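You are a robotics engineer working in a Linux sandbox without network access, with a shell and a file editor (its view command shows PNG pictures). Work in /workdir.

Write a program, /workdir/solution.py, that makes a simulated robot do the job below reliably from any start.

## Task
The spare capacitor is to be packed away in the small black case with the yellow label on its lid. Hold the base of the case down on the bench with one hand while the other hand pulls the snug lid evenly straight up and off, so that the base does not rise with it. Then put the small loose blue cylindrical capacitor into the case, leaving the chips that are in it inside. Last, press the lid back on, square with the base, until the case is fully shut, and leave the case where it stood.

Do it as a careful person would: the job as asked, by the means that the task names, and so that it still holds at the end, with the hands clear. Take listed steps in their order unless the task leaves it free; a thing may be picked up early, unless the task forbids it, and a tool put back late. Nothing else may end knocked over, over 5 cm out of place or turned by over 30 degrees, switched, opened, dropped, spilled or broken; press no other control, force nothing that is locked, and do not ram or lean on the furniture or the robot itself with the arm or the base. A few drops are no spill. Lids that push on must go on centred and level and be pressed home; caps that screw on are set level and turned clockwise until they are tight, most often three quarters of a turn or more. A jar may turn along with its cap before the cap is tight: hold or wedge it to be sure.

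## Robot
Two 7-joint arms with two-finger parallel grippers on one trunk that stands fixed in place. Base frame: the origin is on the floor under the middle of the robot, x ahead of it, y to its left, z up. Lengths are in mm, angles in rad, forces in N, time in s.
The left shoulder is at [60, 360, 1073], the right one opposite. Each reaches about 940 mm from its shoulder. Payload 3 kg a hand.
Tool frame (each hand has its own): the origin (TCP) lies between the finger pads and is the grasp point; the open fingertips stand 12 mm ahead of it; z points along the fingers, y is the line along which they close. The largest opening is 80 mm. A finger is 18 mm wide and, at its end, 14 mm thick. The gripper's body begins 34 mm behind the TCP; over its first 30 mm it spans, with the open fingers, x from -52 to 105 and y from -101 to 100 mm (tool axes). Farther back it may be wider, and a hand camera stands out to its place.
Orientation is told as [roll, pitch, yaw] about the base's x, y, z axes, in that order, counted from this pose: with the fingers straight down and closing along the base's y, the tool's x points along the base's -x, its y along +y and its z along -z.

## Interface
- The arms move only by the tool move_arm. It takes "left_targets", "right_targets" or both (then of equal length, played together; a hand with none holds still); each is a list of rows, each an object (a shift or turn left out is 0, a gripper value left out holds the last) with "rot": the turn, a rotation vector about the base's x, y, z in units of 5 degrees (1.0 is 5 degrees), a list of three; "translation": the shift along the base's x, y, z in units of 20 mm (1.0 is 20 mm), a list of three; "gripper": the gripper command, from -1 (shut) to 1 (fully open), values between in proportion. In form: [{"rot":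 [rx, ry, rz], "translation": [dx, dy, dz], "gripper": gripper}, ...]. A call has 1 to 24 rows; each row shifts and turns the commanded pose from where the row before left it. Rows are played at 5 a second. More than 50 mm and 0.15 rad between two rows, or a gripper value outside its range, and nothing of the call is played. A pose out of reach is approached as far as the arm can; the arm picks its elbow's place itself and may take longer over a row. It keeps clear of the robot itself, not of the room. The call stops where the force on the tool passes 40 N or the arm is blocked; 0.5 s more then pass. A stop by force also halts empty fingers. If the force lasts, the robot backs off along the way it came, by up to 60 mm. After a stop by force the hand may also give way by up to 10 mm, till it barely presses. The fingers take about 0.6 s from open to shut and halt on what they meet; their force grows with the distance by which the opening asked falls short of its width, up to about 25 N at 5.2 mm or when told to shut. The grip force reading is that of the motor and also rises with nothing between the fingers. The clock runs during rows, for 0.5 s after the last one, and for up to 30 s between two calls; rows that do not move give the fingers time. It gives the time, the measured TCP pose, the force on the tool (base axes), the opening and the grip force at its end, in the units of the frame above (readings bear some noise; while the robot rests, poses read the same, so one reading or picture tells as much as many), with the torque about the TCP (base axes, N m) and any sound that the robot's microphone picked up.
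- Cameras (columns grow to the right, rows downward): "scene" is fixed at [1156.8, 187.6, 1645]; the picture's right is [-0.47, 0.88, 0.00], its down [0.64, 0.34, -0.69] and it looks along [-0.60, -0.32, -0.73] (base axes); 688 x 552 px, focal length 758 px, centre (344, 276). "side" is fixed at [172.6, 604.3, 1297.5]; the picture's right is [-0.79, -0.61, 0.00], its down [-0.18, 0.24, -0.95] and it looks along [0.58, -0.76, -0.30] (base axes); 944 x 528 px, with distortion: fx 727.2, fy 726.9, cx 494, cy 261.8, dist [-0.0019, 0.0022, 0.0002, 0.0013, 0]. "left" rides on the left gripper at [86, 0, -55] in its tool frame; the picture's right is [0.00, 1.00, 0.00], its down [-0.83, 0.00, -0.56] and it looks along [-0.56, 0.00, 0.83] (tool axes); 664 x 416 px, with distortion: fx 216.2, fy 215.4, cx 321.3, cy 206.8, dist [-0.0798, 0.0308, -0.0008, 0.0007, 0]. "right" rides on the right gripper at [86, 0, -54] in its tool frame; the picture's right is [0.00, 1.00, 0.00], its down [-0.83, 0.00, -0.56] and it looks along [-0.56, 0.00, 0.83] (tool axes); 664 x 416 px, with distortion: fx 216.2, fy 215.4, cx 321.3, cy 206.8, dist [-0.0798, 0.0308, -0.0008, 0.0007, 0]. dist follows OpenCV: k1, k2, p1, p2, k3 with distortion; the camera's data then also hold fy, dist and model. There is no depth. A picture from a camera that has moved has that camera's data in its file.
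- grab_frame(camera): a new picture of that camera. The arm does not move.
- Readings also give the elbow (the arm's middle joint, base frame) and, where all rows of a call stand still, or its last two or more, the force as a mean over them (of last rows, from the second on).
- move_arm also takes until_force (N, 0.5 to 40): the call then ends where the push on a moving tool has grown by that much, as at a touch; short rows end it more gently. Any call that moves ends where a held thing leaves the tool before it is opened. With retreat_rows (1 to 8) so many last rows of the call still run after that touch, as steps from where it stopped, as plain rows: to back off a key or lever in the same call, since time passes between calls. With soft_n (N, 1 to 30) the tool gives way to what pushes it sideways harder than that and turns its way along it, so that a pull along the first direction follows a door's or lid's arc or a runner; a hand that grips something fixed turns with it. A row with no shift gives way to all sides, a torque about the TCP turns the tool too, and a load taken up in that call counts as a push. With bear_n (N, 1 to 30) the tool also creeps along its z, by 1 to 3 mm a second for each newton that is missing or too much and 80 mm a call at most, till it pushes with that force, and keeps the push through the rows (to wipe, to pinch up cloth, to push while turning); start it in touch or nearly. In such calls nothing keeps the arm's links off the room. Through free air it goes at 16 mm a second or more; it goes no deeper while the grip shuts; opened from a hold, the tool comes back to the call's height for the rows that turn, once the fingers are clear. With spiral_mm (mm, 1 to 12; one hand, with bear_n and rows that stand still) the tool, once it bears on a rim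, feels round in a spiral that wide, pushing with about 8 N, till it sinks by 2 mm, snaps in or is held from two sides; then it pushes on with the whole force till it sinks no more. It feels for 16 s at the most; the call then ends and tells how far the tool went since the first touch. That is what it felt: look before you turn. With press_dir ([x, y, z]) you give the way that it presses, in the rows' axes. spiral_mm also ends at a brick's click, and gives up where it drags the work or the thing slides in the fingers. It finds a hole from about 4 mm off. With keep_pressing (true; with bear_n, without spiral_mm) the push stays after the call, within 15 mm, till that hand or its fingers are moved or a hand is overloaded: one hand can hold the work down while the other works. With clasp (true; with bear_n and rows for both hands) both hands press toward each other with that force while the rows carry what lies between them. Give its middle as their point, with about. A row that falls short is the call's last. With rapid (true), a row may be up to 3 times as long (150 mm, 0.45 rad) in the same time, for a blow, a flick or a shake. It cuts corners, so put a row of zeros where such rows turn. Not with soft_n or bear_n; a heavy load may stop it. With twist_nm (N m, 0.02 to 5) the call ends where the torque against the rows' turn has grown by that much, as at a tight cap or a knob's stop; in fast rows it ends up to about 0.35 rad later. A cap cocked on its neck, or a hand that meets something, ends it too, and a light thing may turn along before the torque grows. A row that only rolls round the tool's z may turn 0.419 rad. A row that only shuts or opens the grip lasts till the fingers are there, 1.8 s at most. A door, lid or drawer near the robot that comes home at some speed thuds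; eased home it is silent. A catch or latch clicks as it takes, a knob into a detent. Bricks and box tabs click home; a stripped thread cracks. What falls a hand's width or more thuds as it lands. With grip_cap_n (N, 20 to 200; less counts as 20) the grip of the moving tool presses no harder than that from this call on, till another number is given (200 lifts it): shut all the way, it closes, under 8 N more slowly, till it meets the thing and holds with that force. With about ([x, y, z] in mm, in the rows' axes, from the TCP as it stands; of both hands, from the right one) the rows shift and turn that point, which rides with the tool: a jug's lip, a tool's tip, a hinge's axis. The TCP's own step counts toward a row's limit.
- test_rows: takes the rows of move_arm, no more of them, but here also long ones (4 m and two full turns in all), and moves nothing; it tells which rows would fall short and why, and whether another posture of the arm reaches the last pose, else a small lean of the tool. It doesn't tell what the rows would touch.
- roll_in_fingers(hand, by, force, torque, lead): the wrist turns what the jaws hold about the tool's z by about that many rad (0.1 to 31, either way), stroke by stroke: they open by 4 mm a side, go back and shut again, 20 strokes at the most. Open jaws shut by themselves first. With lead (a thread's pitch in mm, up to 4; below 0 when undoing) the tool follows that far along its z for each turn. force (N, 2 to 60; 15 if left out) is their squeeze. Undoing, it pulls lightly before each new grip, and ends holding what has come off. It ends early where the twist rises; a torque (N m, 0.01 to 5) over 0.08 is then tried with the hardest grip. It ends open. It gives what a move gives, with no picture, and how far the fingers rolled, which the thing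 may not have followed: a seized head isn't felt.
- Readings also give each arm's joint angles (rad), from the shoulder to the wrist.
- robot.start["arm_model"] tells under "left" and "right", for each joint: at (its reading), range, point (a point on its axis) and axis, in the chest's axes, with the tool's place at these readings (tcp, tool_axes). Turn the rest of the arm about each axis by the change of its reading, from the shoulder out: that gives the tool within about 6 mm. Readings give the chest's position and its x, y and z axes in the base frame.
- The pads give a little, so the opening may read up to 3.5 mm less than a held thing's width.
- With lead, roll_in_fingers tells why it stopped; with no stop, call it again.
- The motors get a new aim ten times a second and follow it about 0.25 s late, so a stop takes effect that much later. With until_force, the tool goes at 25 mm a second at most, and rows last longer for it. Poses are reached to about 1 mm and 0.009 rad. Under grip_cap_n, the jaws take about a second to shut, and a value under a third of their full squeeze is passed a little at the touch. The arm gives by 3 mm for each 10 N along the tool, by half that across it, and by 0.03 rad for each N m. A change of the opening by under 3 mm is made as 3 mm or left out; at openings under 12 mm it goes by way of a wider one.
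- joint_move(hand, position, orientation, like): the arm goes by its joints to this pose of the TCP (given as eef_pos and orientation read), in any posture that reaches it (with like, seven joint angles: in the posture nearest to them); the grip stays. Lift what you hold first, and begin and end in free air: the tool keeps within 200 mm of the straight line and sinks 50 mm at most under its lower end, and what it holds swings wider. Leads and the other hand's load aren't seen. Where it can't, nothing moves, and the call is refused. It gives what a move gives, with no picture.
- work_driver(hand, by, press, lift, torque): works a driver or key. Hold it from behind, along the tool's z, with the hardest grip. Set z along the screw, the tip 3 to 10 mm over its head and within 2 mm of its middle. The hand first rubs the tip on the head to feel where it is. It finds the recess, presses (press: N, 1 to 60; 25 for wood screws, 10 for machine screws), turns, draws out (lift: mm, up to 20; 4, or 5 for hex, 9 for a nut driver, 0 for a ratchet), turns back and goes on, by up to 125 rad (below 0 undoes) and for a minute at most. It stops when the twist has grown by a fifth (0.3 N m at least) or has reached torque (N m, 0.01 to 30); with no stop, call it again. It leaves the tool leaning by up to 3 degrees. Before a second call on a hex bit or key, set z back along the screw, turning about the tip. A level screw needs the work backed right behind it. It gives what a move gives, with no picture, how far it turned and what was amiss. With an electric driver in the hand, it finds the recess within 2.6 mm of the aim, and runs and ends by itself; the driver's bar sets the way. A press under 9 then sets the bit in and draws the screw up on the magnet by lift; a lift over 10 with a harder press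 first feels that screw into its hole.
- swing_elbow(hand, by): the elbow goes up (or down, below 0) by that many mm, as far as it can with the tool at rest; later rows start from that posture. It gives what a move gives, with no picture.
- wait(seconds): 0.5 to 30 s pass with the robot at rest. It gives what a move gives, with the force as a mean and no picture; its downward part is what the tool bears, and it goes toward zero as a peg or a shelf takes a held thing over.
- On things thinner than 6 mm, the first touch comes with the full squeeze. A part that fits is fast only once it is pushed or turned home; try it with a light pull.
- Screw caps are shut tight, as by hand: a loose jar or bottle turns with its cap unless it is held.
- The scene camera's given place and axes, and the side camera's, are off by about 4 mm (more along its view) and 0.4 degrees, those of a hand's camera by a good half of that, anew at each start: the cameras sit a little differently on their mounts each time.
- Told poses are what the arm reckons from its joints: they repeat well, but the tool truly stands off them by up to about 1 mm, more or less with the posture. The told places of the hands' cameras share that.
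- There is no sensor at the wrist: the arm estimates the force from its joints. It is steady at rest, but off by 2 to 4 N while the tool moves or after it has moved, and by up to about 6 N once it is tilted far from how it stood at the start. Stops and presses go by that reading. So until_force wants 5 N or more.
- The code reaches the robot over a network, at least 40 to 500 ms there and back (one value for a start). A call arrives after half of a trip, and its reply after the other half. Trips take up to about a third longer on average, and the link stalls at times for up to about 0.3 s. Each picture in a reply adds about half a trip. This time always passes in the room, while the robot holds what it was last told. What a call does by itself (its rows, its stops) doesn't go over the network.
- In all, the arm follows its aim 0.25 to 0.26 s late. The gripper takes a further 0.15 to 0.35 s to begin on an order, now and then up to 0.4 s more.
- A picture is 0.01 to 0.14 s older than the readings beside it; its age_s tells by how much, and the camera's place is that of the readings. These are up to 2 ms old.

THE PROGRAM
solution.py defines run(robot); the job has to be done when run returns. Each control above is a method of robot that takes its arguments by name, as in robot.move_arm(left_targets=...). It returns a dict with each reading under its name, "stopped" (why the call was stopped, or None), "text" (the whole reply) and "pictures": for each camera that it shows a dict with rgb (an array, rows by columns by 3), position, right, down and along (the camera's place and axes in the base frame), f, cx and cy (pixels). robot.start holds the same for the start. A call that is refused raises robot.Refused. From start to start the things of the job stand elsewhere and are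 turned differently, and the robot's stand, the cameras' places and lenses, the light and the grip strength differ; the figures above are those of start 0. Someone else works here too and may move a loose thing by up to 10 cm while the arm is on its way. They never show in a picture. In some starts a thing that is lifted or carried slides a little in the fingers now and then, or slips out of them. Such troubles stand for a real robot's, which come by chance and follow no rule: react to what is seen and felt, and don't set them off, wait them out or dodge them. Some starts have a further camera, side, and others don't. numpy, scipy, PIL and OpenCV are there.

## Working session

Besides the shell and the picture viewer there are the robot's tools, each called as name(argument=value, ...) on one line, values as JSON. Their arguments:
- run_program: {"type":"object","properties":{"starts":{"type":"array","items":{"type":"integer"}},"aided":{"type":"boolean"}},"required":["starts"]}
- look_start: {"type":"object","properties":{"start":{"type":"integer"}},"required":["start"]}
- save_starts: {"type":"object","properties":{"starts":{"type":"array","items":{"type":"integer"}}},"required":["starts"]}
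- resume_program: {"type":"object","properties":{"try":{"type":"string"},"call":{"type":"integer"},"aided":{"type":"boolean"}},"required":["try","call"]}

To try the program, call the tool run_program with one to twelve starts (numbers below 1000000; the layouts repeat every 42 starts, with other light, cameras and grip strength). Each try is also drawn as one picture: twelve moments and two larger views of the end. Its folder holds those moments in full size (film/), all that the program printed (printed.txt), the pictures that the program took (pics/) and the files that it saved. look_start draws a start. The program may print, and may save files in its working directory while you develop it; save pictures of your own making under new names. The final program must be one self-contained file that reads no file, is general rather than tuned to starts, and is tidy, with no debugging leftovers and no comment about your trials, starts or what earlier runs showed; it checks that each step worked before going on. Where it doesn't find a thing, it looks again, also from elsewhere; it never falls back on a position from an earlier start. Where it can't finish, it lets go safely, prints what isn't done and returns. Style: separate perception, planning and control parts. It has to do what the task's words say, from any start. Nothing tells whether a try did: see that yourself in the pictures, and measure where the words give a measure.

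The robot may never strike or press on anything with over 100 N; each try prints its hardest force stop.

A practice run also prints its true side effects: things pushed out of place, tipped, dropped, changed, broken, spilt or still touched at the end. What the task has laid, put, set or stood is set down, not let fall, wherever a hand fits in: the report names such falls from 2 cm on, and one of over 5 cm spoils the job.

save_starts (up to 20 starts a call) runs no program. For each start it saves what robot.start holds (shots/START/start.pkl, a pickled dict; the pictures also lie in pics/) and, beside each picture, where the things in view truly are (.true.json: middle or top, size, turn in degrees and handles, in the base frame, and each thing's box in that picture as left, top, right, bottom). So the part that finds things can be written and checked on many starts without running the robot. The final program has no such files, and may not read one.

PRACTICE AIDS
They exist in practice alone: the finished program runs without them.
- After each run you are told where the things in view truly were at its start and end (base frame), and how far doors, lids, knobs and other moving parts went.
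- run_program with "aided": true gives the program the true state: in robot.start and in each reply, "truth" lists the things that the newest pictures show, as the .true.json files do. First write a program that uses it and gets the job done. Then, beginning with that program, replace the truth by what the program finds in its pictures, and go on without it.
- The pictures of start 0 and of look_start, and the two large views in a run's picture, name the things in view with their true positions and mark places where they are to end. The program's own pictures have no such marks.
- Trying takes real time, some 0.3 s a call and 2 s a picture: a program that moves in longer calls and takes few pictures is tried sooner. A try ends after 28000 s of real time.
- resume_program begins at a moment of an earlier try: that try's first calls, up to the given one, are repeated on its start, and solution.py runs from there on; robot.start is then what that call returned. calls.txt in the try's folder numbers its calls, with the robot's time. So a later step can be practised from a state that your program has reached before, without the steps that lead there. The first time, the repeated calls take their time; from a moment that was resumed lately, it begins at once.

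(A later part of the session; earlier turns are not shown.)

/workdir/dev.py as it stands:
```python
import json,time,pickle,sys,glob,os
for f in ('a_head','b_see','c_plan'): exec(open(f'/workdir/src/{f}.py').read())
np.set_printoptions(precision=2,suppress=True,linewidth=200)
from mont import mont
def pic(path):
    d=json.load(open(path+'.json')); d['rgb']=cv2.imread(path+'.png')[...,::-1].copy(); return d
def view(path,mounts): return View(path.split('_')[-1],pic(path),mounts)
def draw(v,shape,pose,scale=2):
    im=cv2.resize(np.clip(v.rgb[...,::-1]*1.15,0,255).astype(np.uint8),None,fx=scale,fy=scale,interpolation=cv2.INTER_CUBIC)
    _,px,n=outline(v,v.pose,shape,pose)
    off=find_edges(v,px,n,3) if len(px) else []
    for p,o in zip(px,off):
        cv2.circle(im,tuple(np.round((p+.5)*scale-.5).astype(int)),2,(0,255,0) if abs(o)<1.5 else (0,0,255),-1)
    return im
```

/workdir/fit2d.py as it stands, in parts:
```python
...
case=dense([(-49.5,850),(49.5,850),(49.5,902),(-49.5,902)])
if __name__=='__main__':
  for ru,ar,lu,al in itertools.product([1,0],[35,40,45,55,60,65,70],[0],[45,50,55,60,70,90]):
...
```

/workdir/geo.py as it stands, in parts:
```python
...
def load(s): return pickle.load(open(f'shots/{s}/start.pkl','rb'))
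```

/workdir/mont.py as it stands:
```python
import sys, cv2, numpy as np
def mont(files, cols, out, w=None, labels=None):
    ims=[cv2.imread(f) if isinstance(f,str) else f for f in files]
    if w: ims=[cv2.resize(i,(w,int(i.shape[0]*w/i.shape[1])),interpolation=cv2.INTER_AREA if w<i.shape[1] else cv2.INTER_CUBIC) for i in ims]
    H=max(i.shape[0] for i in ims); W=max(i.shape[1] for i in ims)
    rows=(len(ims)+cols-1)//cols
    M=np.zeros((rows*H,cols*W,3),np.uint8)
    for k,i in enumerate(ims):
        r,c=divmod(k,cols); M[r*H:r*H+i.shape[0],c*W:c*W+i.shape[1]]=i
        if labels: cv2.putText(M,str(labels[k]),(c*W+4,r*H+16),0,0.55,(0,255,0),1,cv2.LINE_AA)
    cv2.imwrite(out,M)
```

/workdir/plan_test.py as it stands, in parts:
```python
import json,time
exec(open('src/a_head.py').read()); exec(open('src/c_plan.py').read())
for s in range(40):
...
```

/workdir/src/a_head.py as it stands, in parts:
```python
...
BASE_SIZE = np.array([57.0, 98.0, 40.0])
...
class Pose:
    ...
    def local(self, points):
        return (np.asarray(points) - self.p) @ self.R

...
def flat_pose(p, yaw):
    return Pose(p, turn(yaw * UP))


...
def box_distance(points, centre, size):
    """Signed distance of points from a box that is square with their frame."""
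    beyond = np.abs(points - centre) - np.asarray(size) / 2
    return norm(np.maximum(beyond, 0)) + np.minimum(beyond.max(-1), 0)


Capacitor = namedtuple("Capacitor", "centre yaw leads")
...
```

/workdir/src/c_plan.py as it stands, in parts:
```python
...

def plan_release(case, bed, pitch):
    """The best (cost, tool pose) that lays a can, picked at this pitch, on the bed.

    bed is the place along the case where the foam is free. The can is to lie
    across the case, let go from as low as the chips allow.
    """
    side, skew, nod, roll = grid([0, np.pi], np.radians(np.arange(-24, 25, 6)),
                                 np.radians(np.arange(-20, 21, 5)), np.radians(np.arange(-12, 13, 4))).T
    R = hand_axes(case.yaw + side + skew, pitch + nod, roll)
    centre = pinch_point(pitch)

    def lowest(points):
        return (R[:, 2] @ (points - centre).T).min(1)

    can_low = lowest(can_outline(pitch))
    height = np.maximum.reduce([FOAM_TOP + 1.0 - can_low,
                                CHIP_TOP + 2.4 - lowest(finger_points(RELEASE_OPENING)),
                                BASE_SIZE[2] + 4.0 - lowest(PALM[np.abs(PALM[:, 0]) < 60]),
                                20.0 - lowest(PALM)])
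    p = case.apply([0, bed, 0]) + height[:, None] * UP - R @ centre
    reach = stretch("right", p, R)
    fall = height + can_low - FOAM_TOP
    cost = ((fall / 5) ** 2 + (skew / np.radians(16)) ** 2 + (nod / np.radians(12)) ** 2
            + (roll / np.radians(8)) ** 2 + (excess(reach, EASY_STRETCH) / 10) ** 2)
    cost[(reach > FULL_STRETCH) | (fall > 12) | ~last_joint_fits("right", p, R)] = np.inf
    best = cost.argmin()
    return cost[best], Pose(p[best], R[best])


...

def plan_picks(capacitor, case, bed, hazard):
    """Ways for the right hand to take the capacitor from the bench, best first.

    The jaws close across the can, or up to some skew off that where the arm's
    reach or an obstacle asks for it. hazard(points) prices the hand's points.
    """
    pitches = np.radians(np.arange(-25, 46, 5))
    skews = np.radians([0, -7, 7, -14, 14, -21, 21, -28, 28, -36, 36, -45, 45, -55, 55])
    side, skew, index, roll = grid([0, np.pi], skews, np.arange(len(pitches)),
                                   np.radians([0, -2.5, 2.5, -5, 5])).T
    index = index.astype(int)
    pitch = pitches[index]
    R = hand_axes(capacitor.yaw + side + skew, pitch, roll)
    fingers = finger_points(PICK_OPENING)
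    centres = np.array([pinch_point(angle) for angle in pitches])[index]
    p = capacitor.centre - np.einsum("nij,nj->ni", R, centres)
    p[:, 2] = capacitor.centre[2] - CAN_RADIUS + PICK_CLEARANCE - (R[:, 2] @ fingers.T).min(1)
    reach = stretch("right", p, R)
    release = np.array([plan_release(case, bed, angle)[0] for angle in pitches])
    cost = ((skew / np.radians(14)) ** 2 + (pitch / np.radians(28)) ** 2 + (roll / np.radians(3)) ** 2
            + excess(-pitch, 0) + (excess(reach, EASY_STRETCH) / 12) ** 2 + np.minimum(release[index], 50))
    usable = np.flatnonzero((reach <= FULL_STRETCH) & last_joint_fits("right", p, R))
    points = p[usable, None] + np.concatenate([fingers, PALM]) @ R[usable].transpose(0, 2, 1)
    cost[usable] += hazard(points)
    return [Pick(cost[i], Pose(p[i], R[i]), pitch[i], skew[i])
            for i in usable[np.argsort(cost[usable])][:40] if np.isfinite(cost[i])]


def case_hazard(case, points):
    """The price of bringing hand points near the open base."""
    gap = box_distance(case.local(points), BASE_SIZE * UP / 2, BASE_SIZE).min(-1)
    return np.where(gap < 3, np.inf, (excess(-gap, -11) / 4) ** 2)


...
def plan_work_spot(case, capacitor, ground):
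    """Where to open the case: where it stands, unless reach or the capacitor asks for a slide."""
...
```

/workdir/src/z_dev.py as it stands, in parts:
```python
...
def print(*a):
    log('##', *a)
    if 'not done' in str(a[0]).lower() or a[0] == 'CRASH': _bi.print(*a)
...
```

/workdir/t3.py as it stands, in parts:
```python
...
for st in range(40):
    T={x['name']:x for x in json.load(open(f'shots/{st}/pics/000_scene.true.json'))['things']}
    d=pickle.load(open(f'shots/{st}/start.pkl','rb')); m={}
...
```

```bash
cd /workdir; for s in 8; do grep -v "spare chip\| pic \|pull_lid | R\|## case" runs/009_start$s/log.txt | cut -c1-150 | sed -n '12,200p'; done; for s in 1 4; do echo == $s; grep -B1 "T chip case lid" runs/009_start$s/log.txt | grep -v "^--" | cut -c1-100; done
```

```text
  #13 t18 settle<slide_case | L [812.7, 101.6, 905.6] F[1.4, 0.6, 7.2] o57.1 g35.4
  #14 t19 travel<hold_base | R [812.3, 18.3, 884.2] F[0.0, 0.7, 3.1] o80.1 g0.0
  #15 t22 settle<hold_base | R [812.5, 53.7, 874.5] F[0.4, 0.4, 1.6] o80.1 g0.0
  #16 t23 grip<hold_base | R [813.2, 53.9, 875.1] F[-0.2, 0.6, 3.5] o56.6 g35.7
  #22 t29 lift<pull_lid | L [812.9, 101.8, 905.5] F[5.3, -1.1, 3.0] o57.1 g35.9
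  #23 t31 lift<pull_lid | L [812.7, 101.8, 905.5] F[6.4, -1.3, 2.4] o57.1 g36.4
  #24 t32 lift<pull_lid | L [812.5, 101.8, 905.6] F[7.0, -2.2, -2.1] o57.1 g35.6
  #25 t33 lift<pull_lid | L [811.7, 100.9, 910.5] F[1.8, 0.2, 2.6] o57.1 g36.0 TEXT: heard: pop
        T chip case lid [812.  98. 901.   0.   0.]
  #26 t34 travel<pull_lid | L [812.6, 101.2, 921.7] F[2.1, -0.5, 2.3] o57.1 g35.7
        T chip case lid [813.  98. 912.   0.   0.]
  #28 t38 travel<park_lid | L [813.0, 292.3, 884.8] F[0.6, -0.8, 1.4] o56.8 g35.5
        T chip case lid [814. 289. 870.   0.   1.]
  #29 t39 grip<inspect_base | R [812.8, 53.9, 873.8] F[0.7, 0.5, 2.8] o79.5 g0.0
  #30 t41 travel<inspect_base | R [812.8, 13.6, 895.4] F[0.4, 1.6, 0.4] o79.5 g0.1
## base [813.    99.35 848.62] -0.0016218815153472004 bed 1.0 [1.0, 1.0, 0.0, 0.42105263157894735]
  #35 t42 travel<inspect_base | R [812.0, -16.4, 964.1] F[1.7, 1.6, 1.2] o79.5 g0.1
  #36 test every row is in reach
## reach True 2.1969794528187556 [35.  0.]
  #37 t44 travel<pick_capacitor | R [784.0, -104.3, 975.6] F[1.6, 2.9, 2.8] o79.5 g0.1
## capacitor Capacitor(centre=array([ 784.43, -103.13,  853.62]), yaw=np.float64(1.359813387021929), leads=0) 1
  #39 test every row is in reach
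## reach True 2.224557630076191 [30.  7.]
  #40 t46 travel<pick_capacitor | R [784.5, -102.2, 915.4] F[2.8, 0.5, 1.8] o79.5 g0.0
## capacitor Capacitor(centre=array([ 784.16, -103.42,  853.62]), yaw=np.float64(1.3828440165324094), leads=1) 1
  #42 t47 grip<pick_capacitor | R [784.5, -102.2, 915.7] F[2.9, 0.6, 1.6] o24.4 g0.0
  #43 t49 travel<pick_capacitor | R [783.8, -103.6, 881.8] F[1.3, 1.7, 1.0] o24.4 g0.0
  #44 t50 settle<pick_capacitor | R [784.7, -103.1, 866.3] F[0.4, 1.6, 0.7] o24.4 g0.0
  #45 t52 grip<pick_capacitor | R [784.7, -103.2, 866.3] F[0.5, 1.4, 0.7] o8.7 g36.1
        T spare capacitor [785. -96. 855. -94.   7.]
  #46 t54 travel<lay_capacitor | R [783.9, -103.3, 912.6] F[0.3, 2.2, 0.3] o8.7 g35.8
        T spare capacitor [785. -97. 901. -94.   9.]
  #48 t59 travel<lay_capacitor | R [798.6, 11.7, 912.6] F[2.5, 1.7, 3.0] o8.7 g36.1
        T spare capacitor [803.  16. 901.  78.  51.]
  #49 t63 travel<lay_capacitor | R [809.2, 98.3, 913.3] F[4.1, 1.1, 2.1] o8.7 g35.9
        T spare capacitor [ 816.  100.  903. -175.   10.]
  #51 t65 settle<lay_capacitor | R [807.1, 101.1, 897.5] F[4.4, 3.0, 4.1] o8.7 g35.8
        T spare capacitor [ 814.  102.  887. -174.   11.]
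  #52 t66 settle<lay_capacitor | R [807.6, 99.8, 897.6] F[3.9, 3.5, 2.9] o8.7 g36.7
  #53 t68 grip<lay_capacitor | R [807.6, 99.8, 897.6] F[3.7, 3.5, 2.8] o18.5 g0.1
        T spare capacitor [ 815.  102.  883. -172.   11.]
  #54 t69 travel<lay_capacitor | R [806.5, 100.1, 938.4] F[3.1, 1.2, 1.6] o18.5 g0.1
  #56 t75 travel<shut_case | R [809.1, 37.5, 971.4] F[2.3, 1.8, 3.3] o18.5 g0.0
  #57 t80 travel<shut_case | R [811.1, -18.8, 965.0] F[0.9, 1.8, 1.9] o18.5 g0.2
  #58 t81 grip<shut_case | R [811.1, -18.8, 964.9] F[1.1, 1.9, 1.7] o80.1 g0.0
  #59 t83 travel<shut_case | R [812.8, 13.6, 894.6] F[2.6, 1.1, 1.5] o80.1 g0.1
## base [813.01  99.33 848.61] -0.0014160937366399803 [Capacitor(centre=array([808.56, 102.39, 881.61]), yaw=np.float64(3.2649607617014462), leads=0)]
  #64 t85 travel<shut_case | L [813.2, 214.9, 921.1] F[0.8, -0.9, 0.9] o56.8 g35.2
        T chip case lid [814. 212. 907.   0.   1.]
## lid [813.72 214.24 859.56] [ 0.71  1.52 -5.24] [ 0.02 -0.    0.01]
  #69 t87 travel<shut_case | L [812.8, 101.6, 921.1] F[1.0, 0.3, 1.8] o56.3 g33.4
        T chip case lid [813.  99. 901.   0.   2.]
## lid [813.7  101.19 854.31] [  0.64   1.45 -10.49] [ 0.03 -0.    0.  ]
  #74 t89 settle<shut_case | L [813.2, 102.5, 919.4] F[1.9, 0.8, 1.0] o56.3 g33.5
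  #75 t90 settle<shut_case | L [812.3, 101.7, 919.4] F[1.5, 1.1, 1.2] o56.3 g33.1
  #76 t91 lift<shut_case | L [812.0, 101.6, 916.8] F[0.2, 0.9, 5.8] o56.3 g33.8
        T chip case lid [813.  98. 897.   0.   0.]
  #77 t92 lift<shut_case | L [812.2, 101.7, 916.6] F[-0.4, 0.9, 9.1] o56.3 g33.1
  #78 t94 lift<shut_case | L [813.0, 101.7, 916.4] F[-1.7, 0.9, 13.4] o56.3 g32.7
  #79 t95 lift<shut_case | L [812.6, 102.2, 915.6] F[-0.1, 0.6, 15.3] o56.3 g33.6 TEXT: heard: snap
  #80 t96 lift<shut_case | L [812.1, 101.6, 915.7] F[2.9, 0.6, 2.6] o56.3 g33.1
  #81 t97 travel<leave | R [812.5, -47.2, 985.0] F[2.7, 2.9, 3.5] o80.1 g0.1
        T black chip case [812.  97. 870.   0.   0.]
  #82 t99 settle<slide_case | L [828.1, 103.2, 915.7] F[0.7, -0.1, 5.1] o56.3 g33.8
        T black chip case [828. 100. 870.   0.   0.]
        T spare capacitor [ 831.  103.  883. -172.   11.]
        T chip case lid [829. 100. 896.   0.   0.]
  #83 t100 settle<slide_case | L [828.3, 102.7, 915.6] F[-0.1, 2.1, 7.6] o56.3 g33.1
  #84 t102 grip<leave | L [828.3, 102.8, 915.6] F[0.6, 1.1, 3.7] o80.1 g0.1
  #85 t103 travel<leave | L [828.4, 101.6, 943.6] F[2.1, 0.6, 1.7] o80.1 g0.0
  #86 t104 travel<leave | L [828.7, 171.4, 1015.2] F[0.3, 0.4, 2.0] o80.1 g0.0
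== 1
        T spare capacitor [ 722. -186.  855.   61.    0.]
        T chip case lid [779.  99. 896.   0.   0.]
  #19 t26 lift<pull_lid | L [776.8, 99.7, 910.0] F[-0.2, 1.9, -0.4] o57.1 g39.5 TEXT: heard: pop
        T chip case lid [777.  98. 900.   0.   0.]
  #20 t28 travel<pull_lid | L [777.5, 100.4, 922.3] F[-1.0, 1.3, 0.9] o57.1 g40.1
        T chip case lid [777.  99. 912.   0.   0.]
  #22 t31 travel<park_lid | L [777.1, 290.1, 885.8] F[-0.8, 2.1, 0.2] o57.1 g39.7
        T chip case lid [777. 289. 876.   0.   0.]
  #57 t80 travel<shut_case | L [777.7, 213.5, 922.5] F[-0.6, 3.6, 0.8] o56.8 g39.1
        T chip case lid [778. 212. 908.   0.   0.]
  #62 t83 travel<shut_case | L [776.6, 99.6, 921.5] F[-1.3, 2.3, 0.2] o56.8 g38.6
        T chip case lid [776.  98. 907.   0.   1.]
  #67 t86 settle<shut_case | L [777.6, 99.3, 913.2] F[-0.3, 2.3, 0.0] o56.8 g39.1
        T chip case lid [778.  98. 899.   0.   0.]
  #68 t87 lift<shut_case | L [778.5, 99.8, 911.5] F[-0.6, 1.1, 2.6] o56.8 g39.2
        T chip case lid [779.  98. 897.   0.   0.]
== 4
        T spare capacitor [ 806. -220.  855.   13.    0.]
        T chip case lid [829.  99. 896.   0.   0.]
  #10 t14 grip<take_lid | L [827.1, 99.6, 905.1] F[0.2, 0.0, 1.0] o57.3 g31.2
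        T chip case lid [827.  99. 896.   0.   0.]
        T black chip case [817.  91. 870.   0.   0.]
        T chip case lid [817.  91. 896.   0.   0.]
        T black chip case [815.  92. 870.   0.   0.]
        T chip case lid [815.  92. 896.   0.   0.]
  #22 t31 lift<pull_lid | L [814.7, 92.3, 909.6] F[1.6, 0.4, 1.0] o57.3 g30.6 TEXT: heard: pop
        T chip case lid [815.  92. 901.   0.   0.]
        T black chip case [817.  92. 870.   0.   0.]
        T chip case lid [815.  92. 913.   0.   0.]
        T black chip case [815.  91. 870.   0.   0.]
        T chip case lid [816. 281. 873.   0.   1.]
  #62 t88 travel<shut_case | L [814.1, 207.2, 921.9] F[1.6, 0.6, 1.1] o57.1 g30.6
        T chip case lid [814. 207. 910.   0.   1.]
  #67 t92 travel<shut_case | L [814.8, 91.3, 920.9] F[0.9, 1.6, 1.0] o56.7 g29.4
        T chip case lid [815.  91. 903.   0.   1.]
        T spare capacitor [817.  92. 883.   2.   9.]
        T chip case lid [815.  92. 899.   1.   3.]
  #74 t96 lift<shut_case | L [815.5, 93.1, 914.5] F[1.5, -1.8, 9.1] o56.7 g30.1
        T chip case lid [816.  91. 897.   1.   1.]
        T spare capacitor [829.  98. 883.   2.  11.]
        T chip case lid [827.  98. 896.   1.   0.]
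  #80 t105 settle<slide_case | L [828.5, 100.3, 913.7] F[-0.9, -2.8, 12.8] o56.7 g29.4
        T chip case lid [829.  99. 896.   1.   1.]
```

```bash
cd /workdir; python3 -c "
from mont import mont
import glob,cv2
fs=sorted(glob.glob('runs/009_start8/pics/*left.png'))[3:7]+sorted(glob.glob('runs/009_start8/pics/*right.png'))[-4:-1]+sorted(glob.glob('runs/009_start8/pics/*side.png'))[-2:-1]
mont(fs,2,'v/m.png',664,[f[-13:] for f in fs])"
```

```text
(no output)
```

View /workdir/v/m.png

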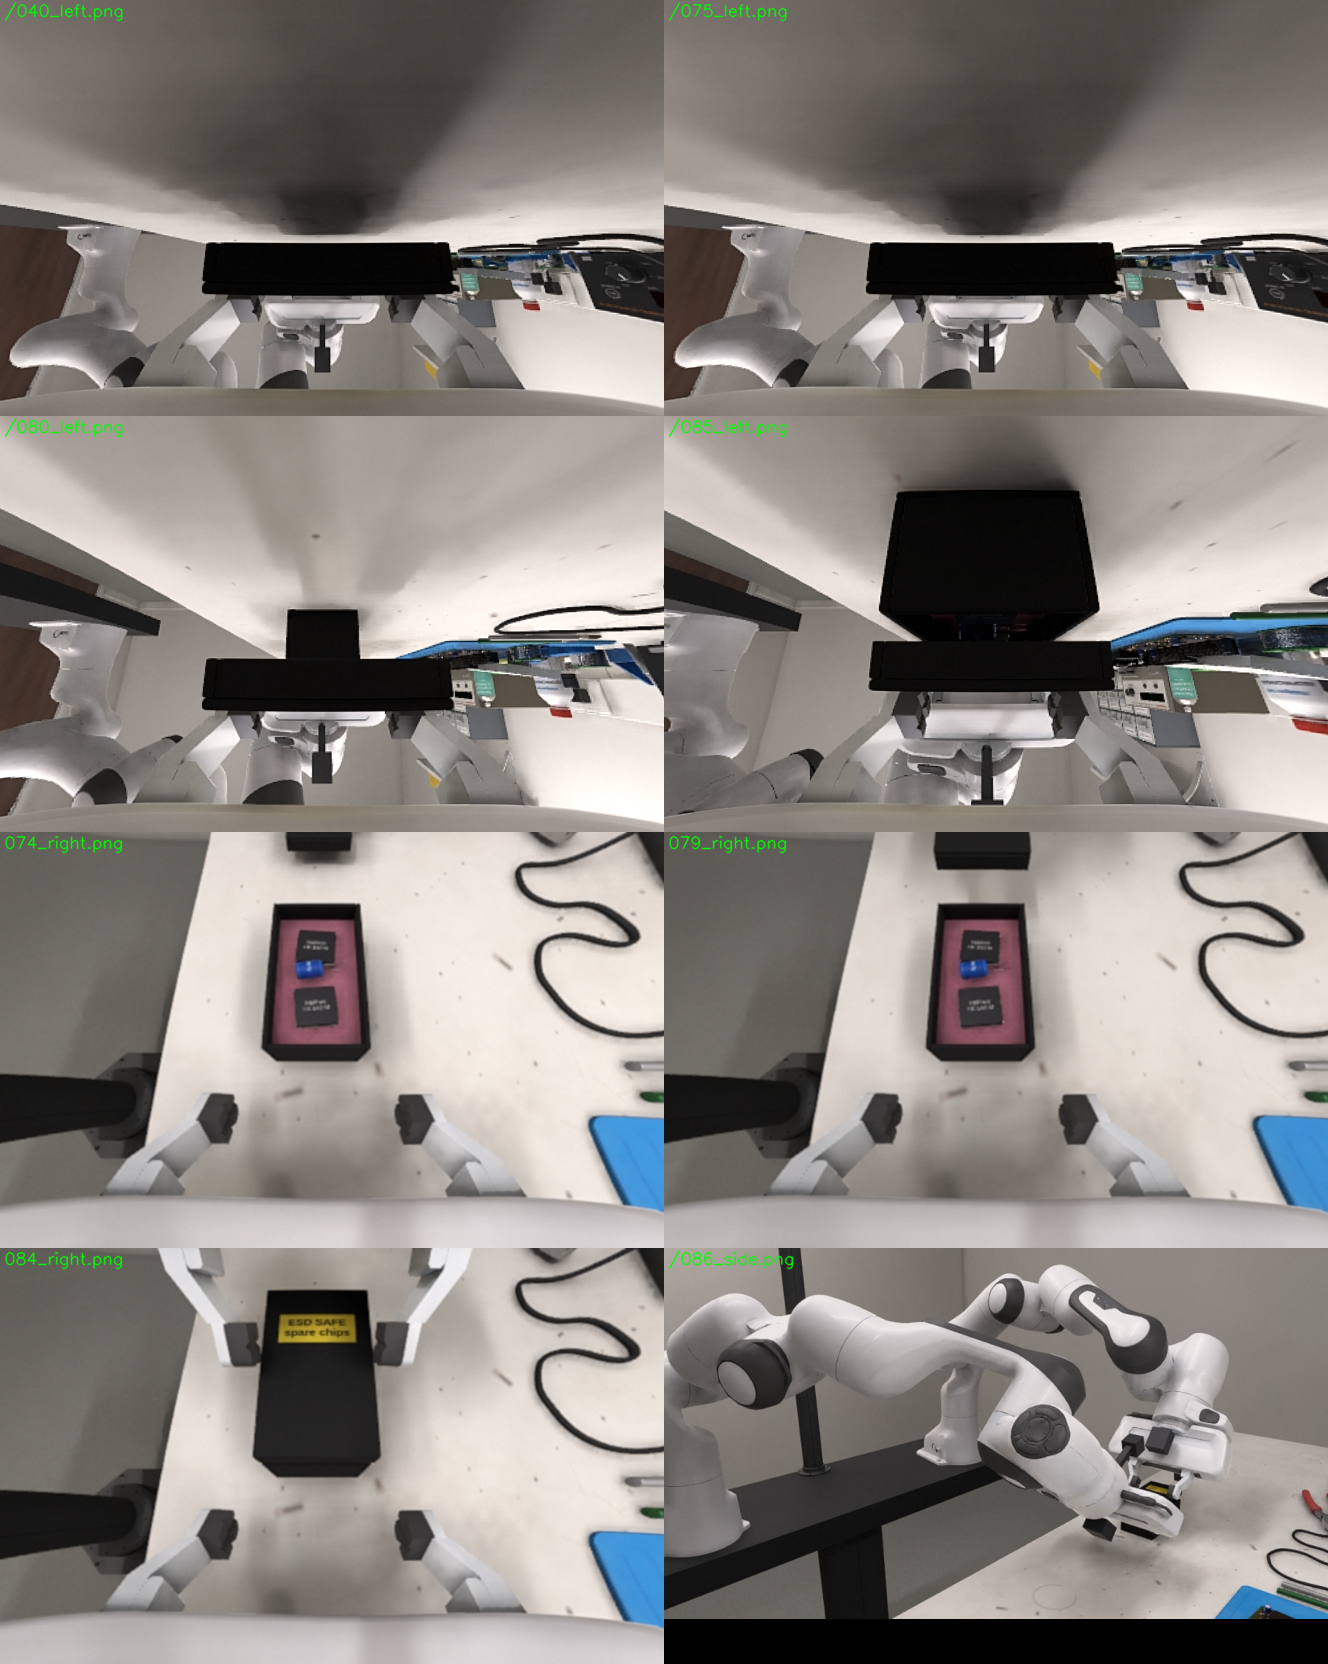

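```bash
cd /workdir; nproc; cat > t4.py <<'EOF'
from dev import *
import dev
from multiprocessing import Pool
src=open('src/c_plan.py').read()
i=src.index('def plan_release'); j=src.index('def case_hazard')
g=dict(vars(dev)); exec(src[i:j].replace('"right"','"left"'),g)
class G:
    def __init__(s,c): s.c=c
    def bare(s,p): return (p[:,0]>s.c.p[0]-100)&(p[:,0]<s.c.p[0]+150)
def one(st):
    rng=np.random.default_rng(st)
    T={x['name']:x for x in json.load(open(f'shots/{st}/pics/000_scene.true.json'))['things']}
    c=T['black chip case']['centre']; case=flat_pose([c[0],c[1],850],0)
    k=T['spare capacitor']; y=np.radians(k['yaw']); cap=Capacitor(np.array(k['centre'])+7*np.array([np.cos(y),np.sin(y),0]),y,0)
    spot=plan_work_spot(case,cap,G(case)); out=[]
    for n in range(12):
        a=rng.uniform(0,6.3); d=rng.uniform(30,100)
        c2=Capacitor(cap.centre+d*np.array([np.cos(a),np.sin(a),0]),y+rng.uniform(-.4,.4),0)
        if c2.centre[0]<c[0]-100 or c2.centre[0]>c[0]+185 or box_distance(spot.local(c2.centre),0,BASE_SIZE)<15: continue
        P=plan_picks(c2,spot,0,lambda p:case_hazard(spot,p)); r=P[0].cost if P else 99
        if r<12: out.append(('right',)); continue
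        L=g['plan_picks'](c2,spot,0,lambda p:case_hazard(spot,p)); l=L[0].cost if L else 99
        s2=plan_work_spot(spot,c2,G(case)); P=plan_picks(c2,s2,0,lambda p:case_hazard(s2,p)); r2=P[0].cost if P else 99
        out.append(('x',st,c2.centre[:2].round(),spot.local(c2.centre)[:2].round(),round(r),'slide',round(r2),'left',round(l)))
    return out
if __name__=='__main__':
    R=sum(Pool(4).map(one,range(40)),[])
    print(len(R),sum(r[0]=='right' for r in R))
    for r in R:
        if r[0]=='x': print(*r[1:])
EOF
OMP_NUM_THREADS=1 python3 t4.py
```

```text
2
391 373
0 [906. -74.] [ 177. -123.] 15 slide 15 left 99
2 [723.  26.] [ -6. -73.] 99 slide 3 left 99
3 [888.   9.] [ 76. -90.] 99 slide 17 left 99
3 [891.  23.] [ 79. -76.] 99 slide 12 left 99
3 [896. -27.] [  84. -126.] 14 slide 14 left 99
3 [888. -32.] [  76. -131.] 13 slide 13 left 99
17 [904.  44.] [177. -55.] 99 slide 99 left 20
17 [943.  90.] [216.  -9.] 99 slide 99 left 99
17 [924.  56.] [197. -43.] 99 slide 99 left 99
17 [899.  42.] [172. -57.] 99 slide 99 left 9
17 [933.  -1.] [ 206. -100.] 99 slide 99 left 99
17 [872.  93.] [145.  -6.] 99 slide 99 left 7
17 [798. 120.] [71. 21.] 99 slide 5 left 1
17 [863. 116.] [136.  17.] 99 slide 99 left 5
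20 [773. 214.] [-6. 65.] 99 slide 99 left 15
20 [728. 201.] [-51.  52.] 14 slide 14 left 1
24 [914.  18.] [ 123. -131.] 99 slide 99 left 99
31 [726.  58.] [-53. -41.] 19 slide 3 left 17
```

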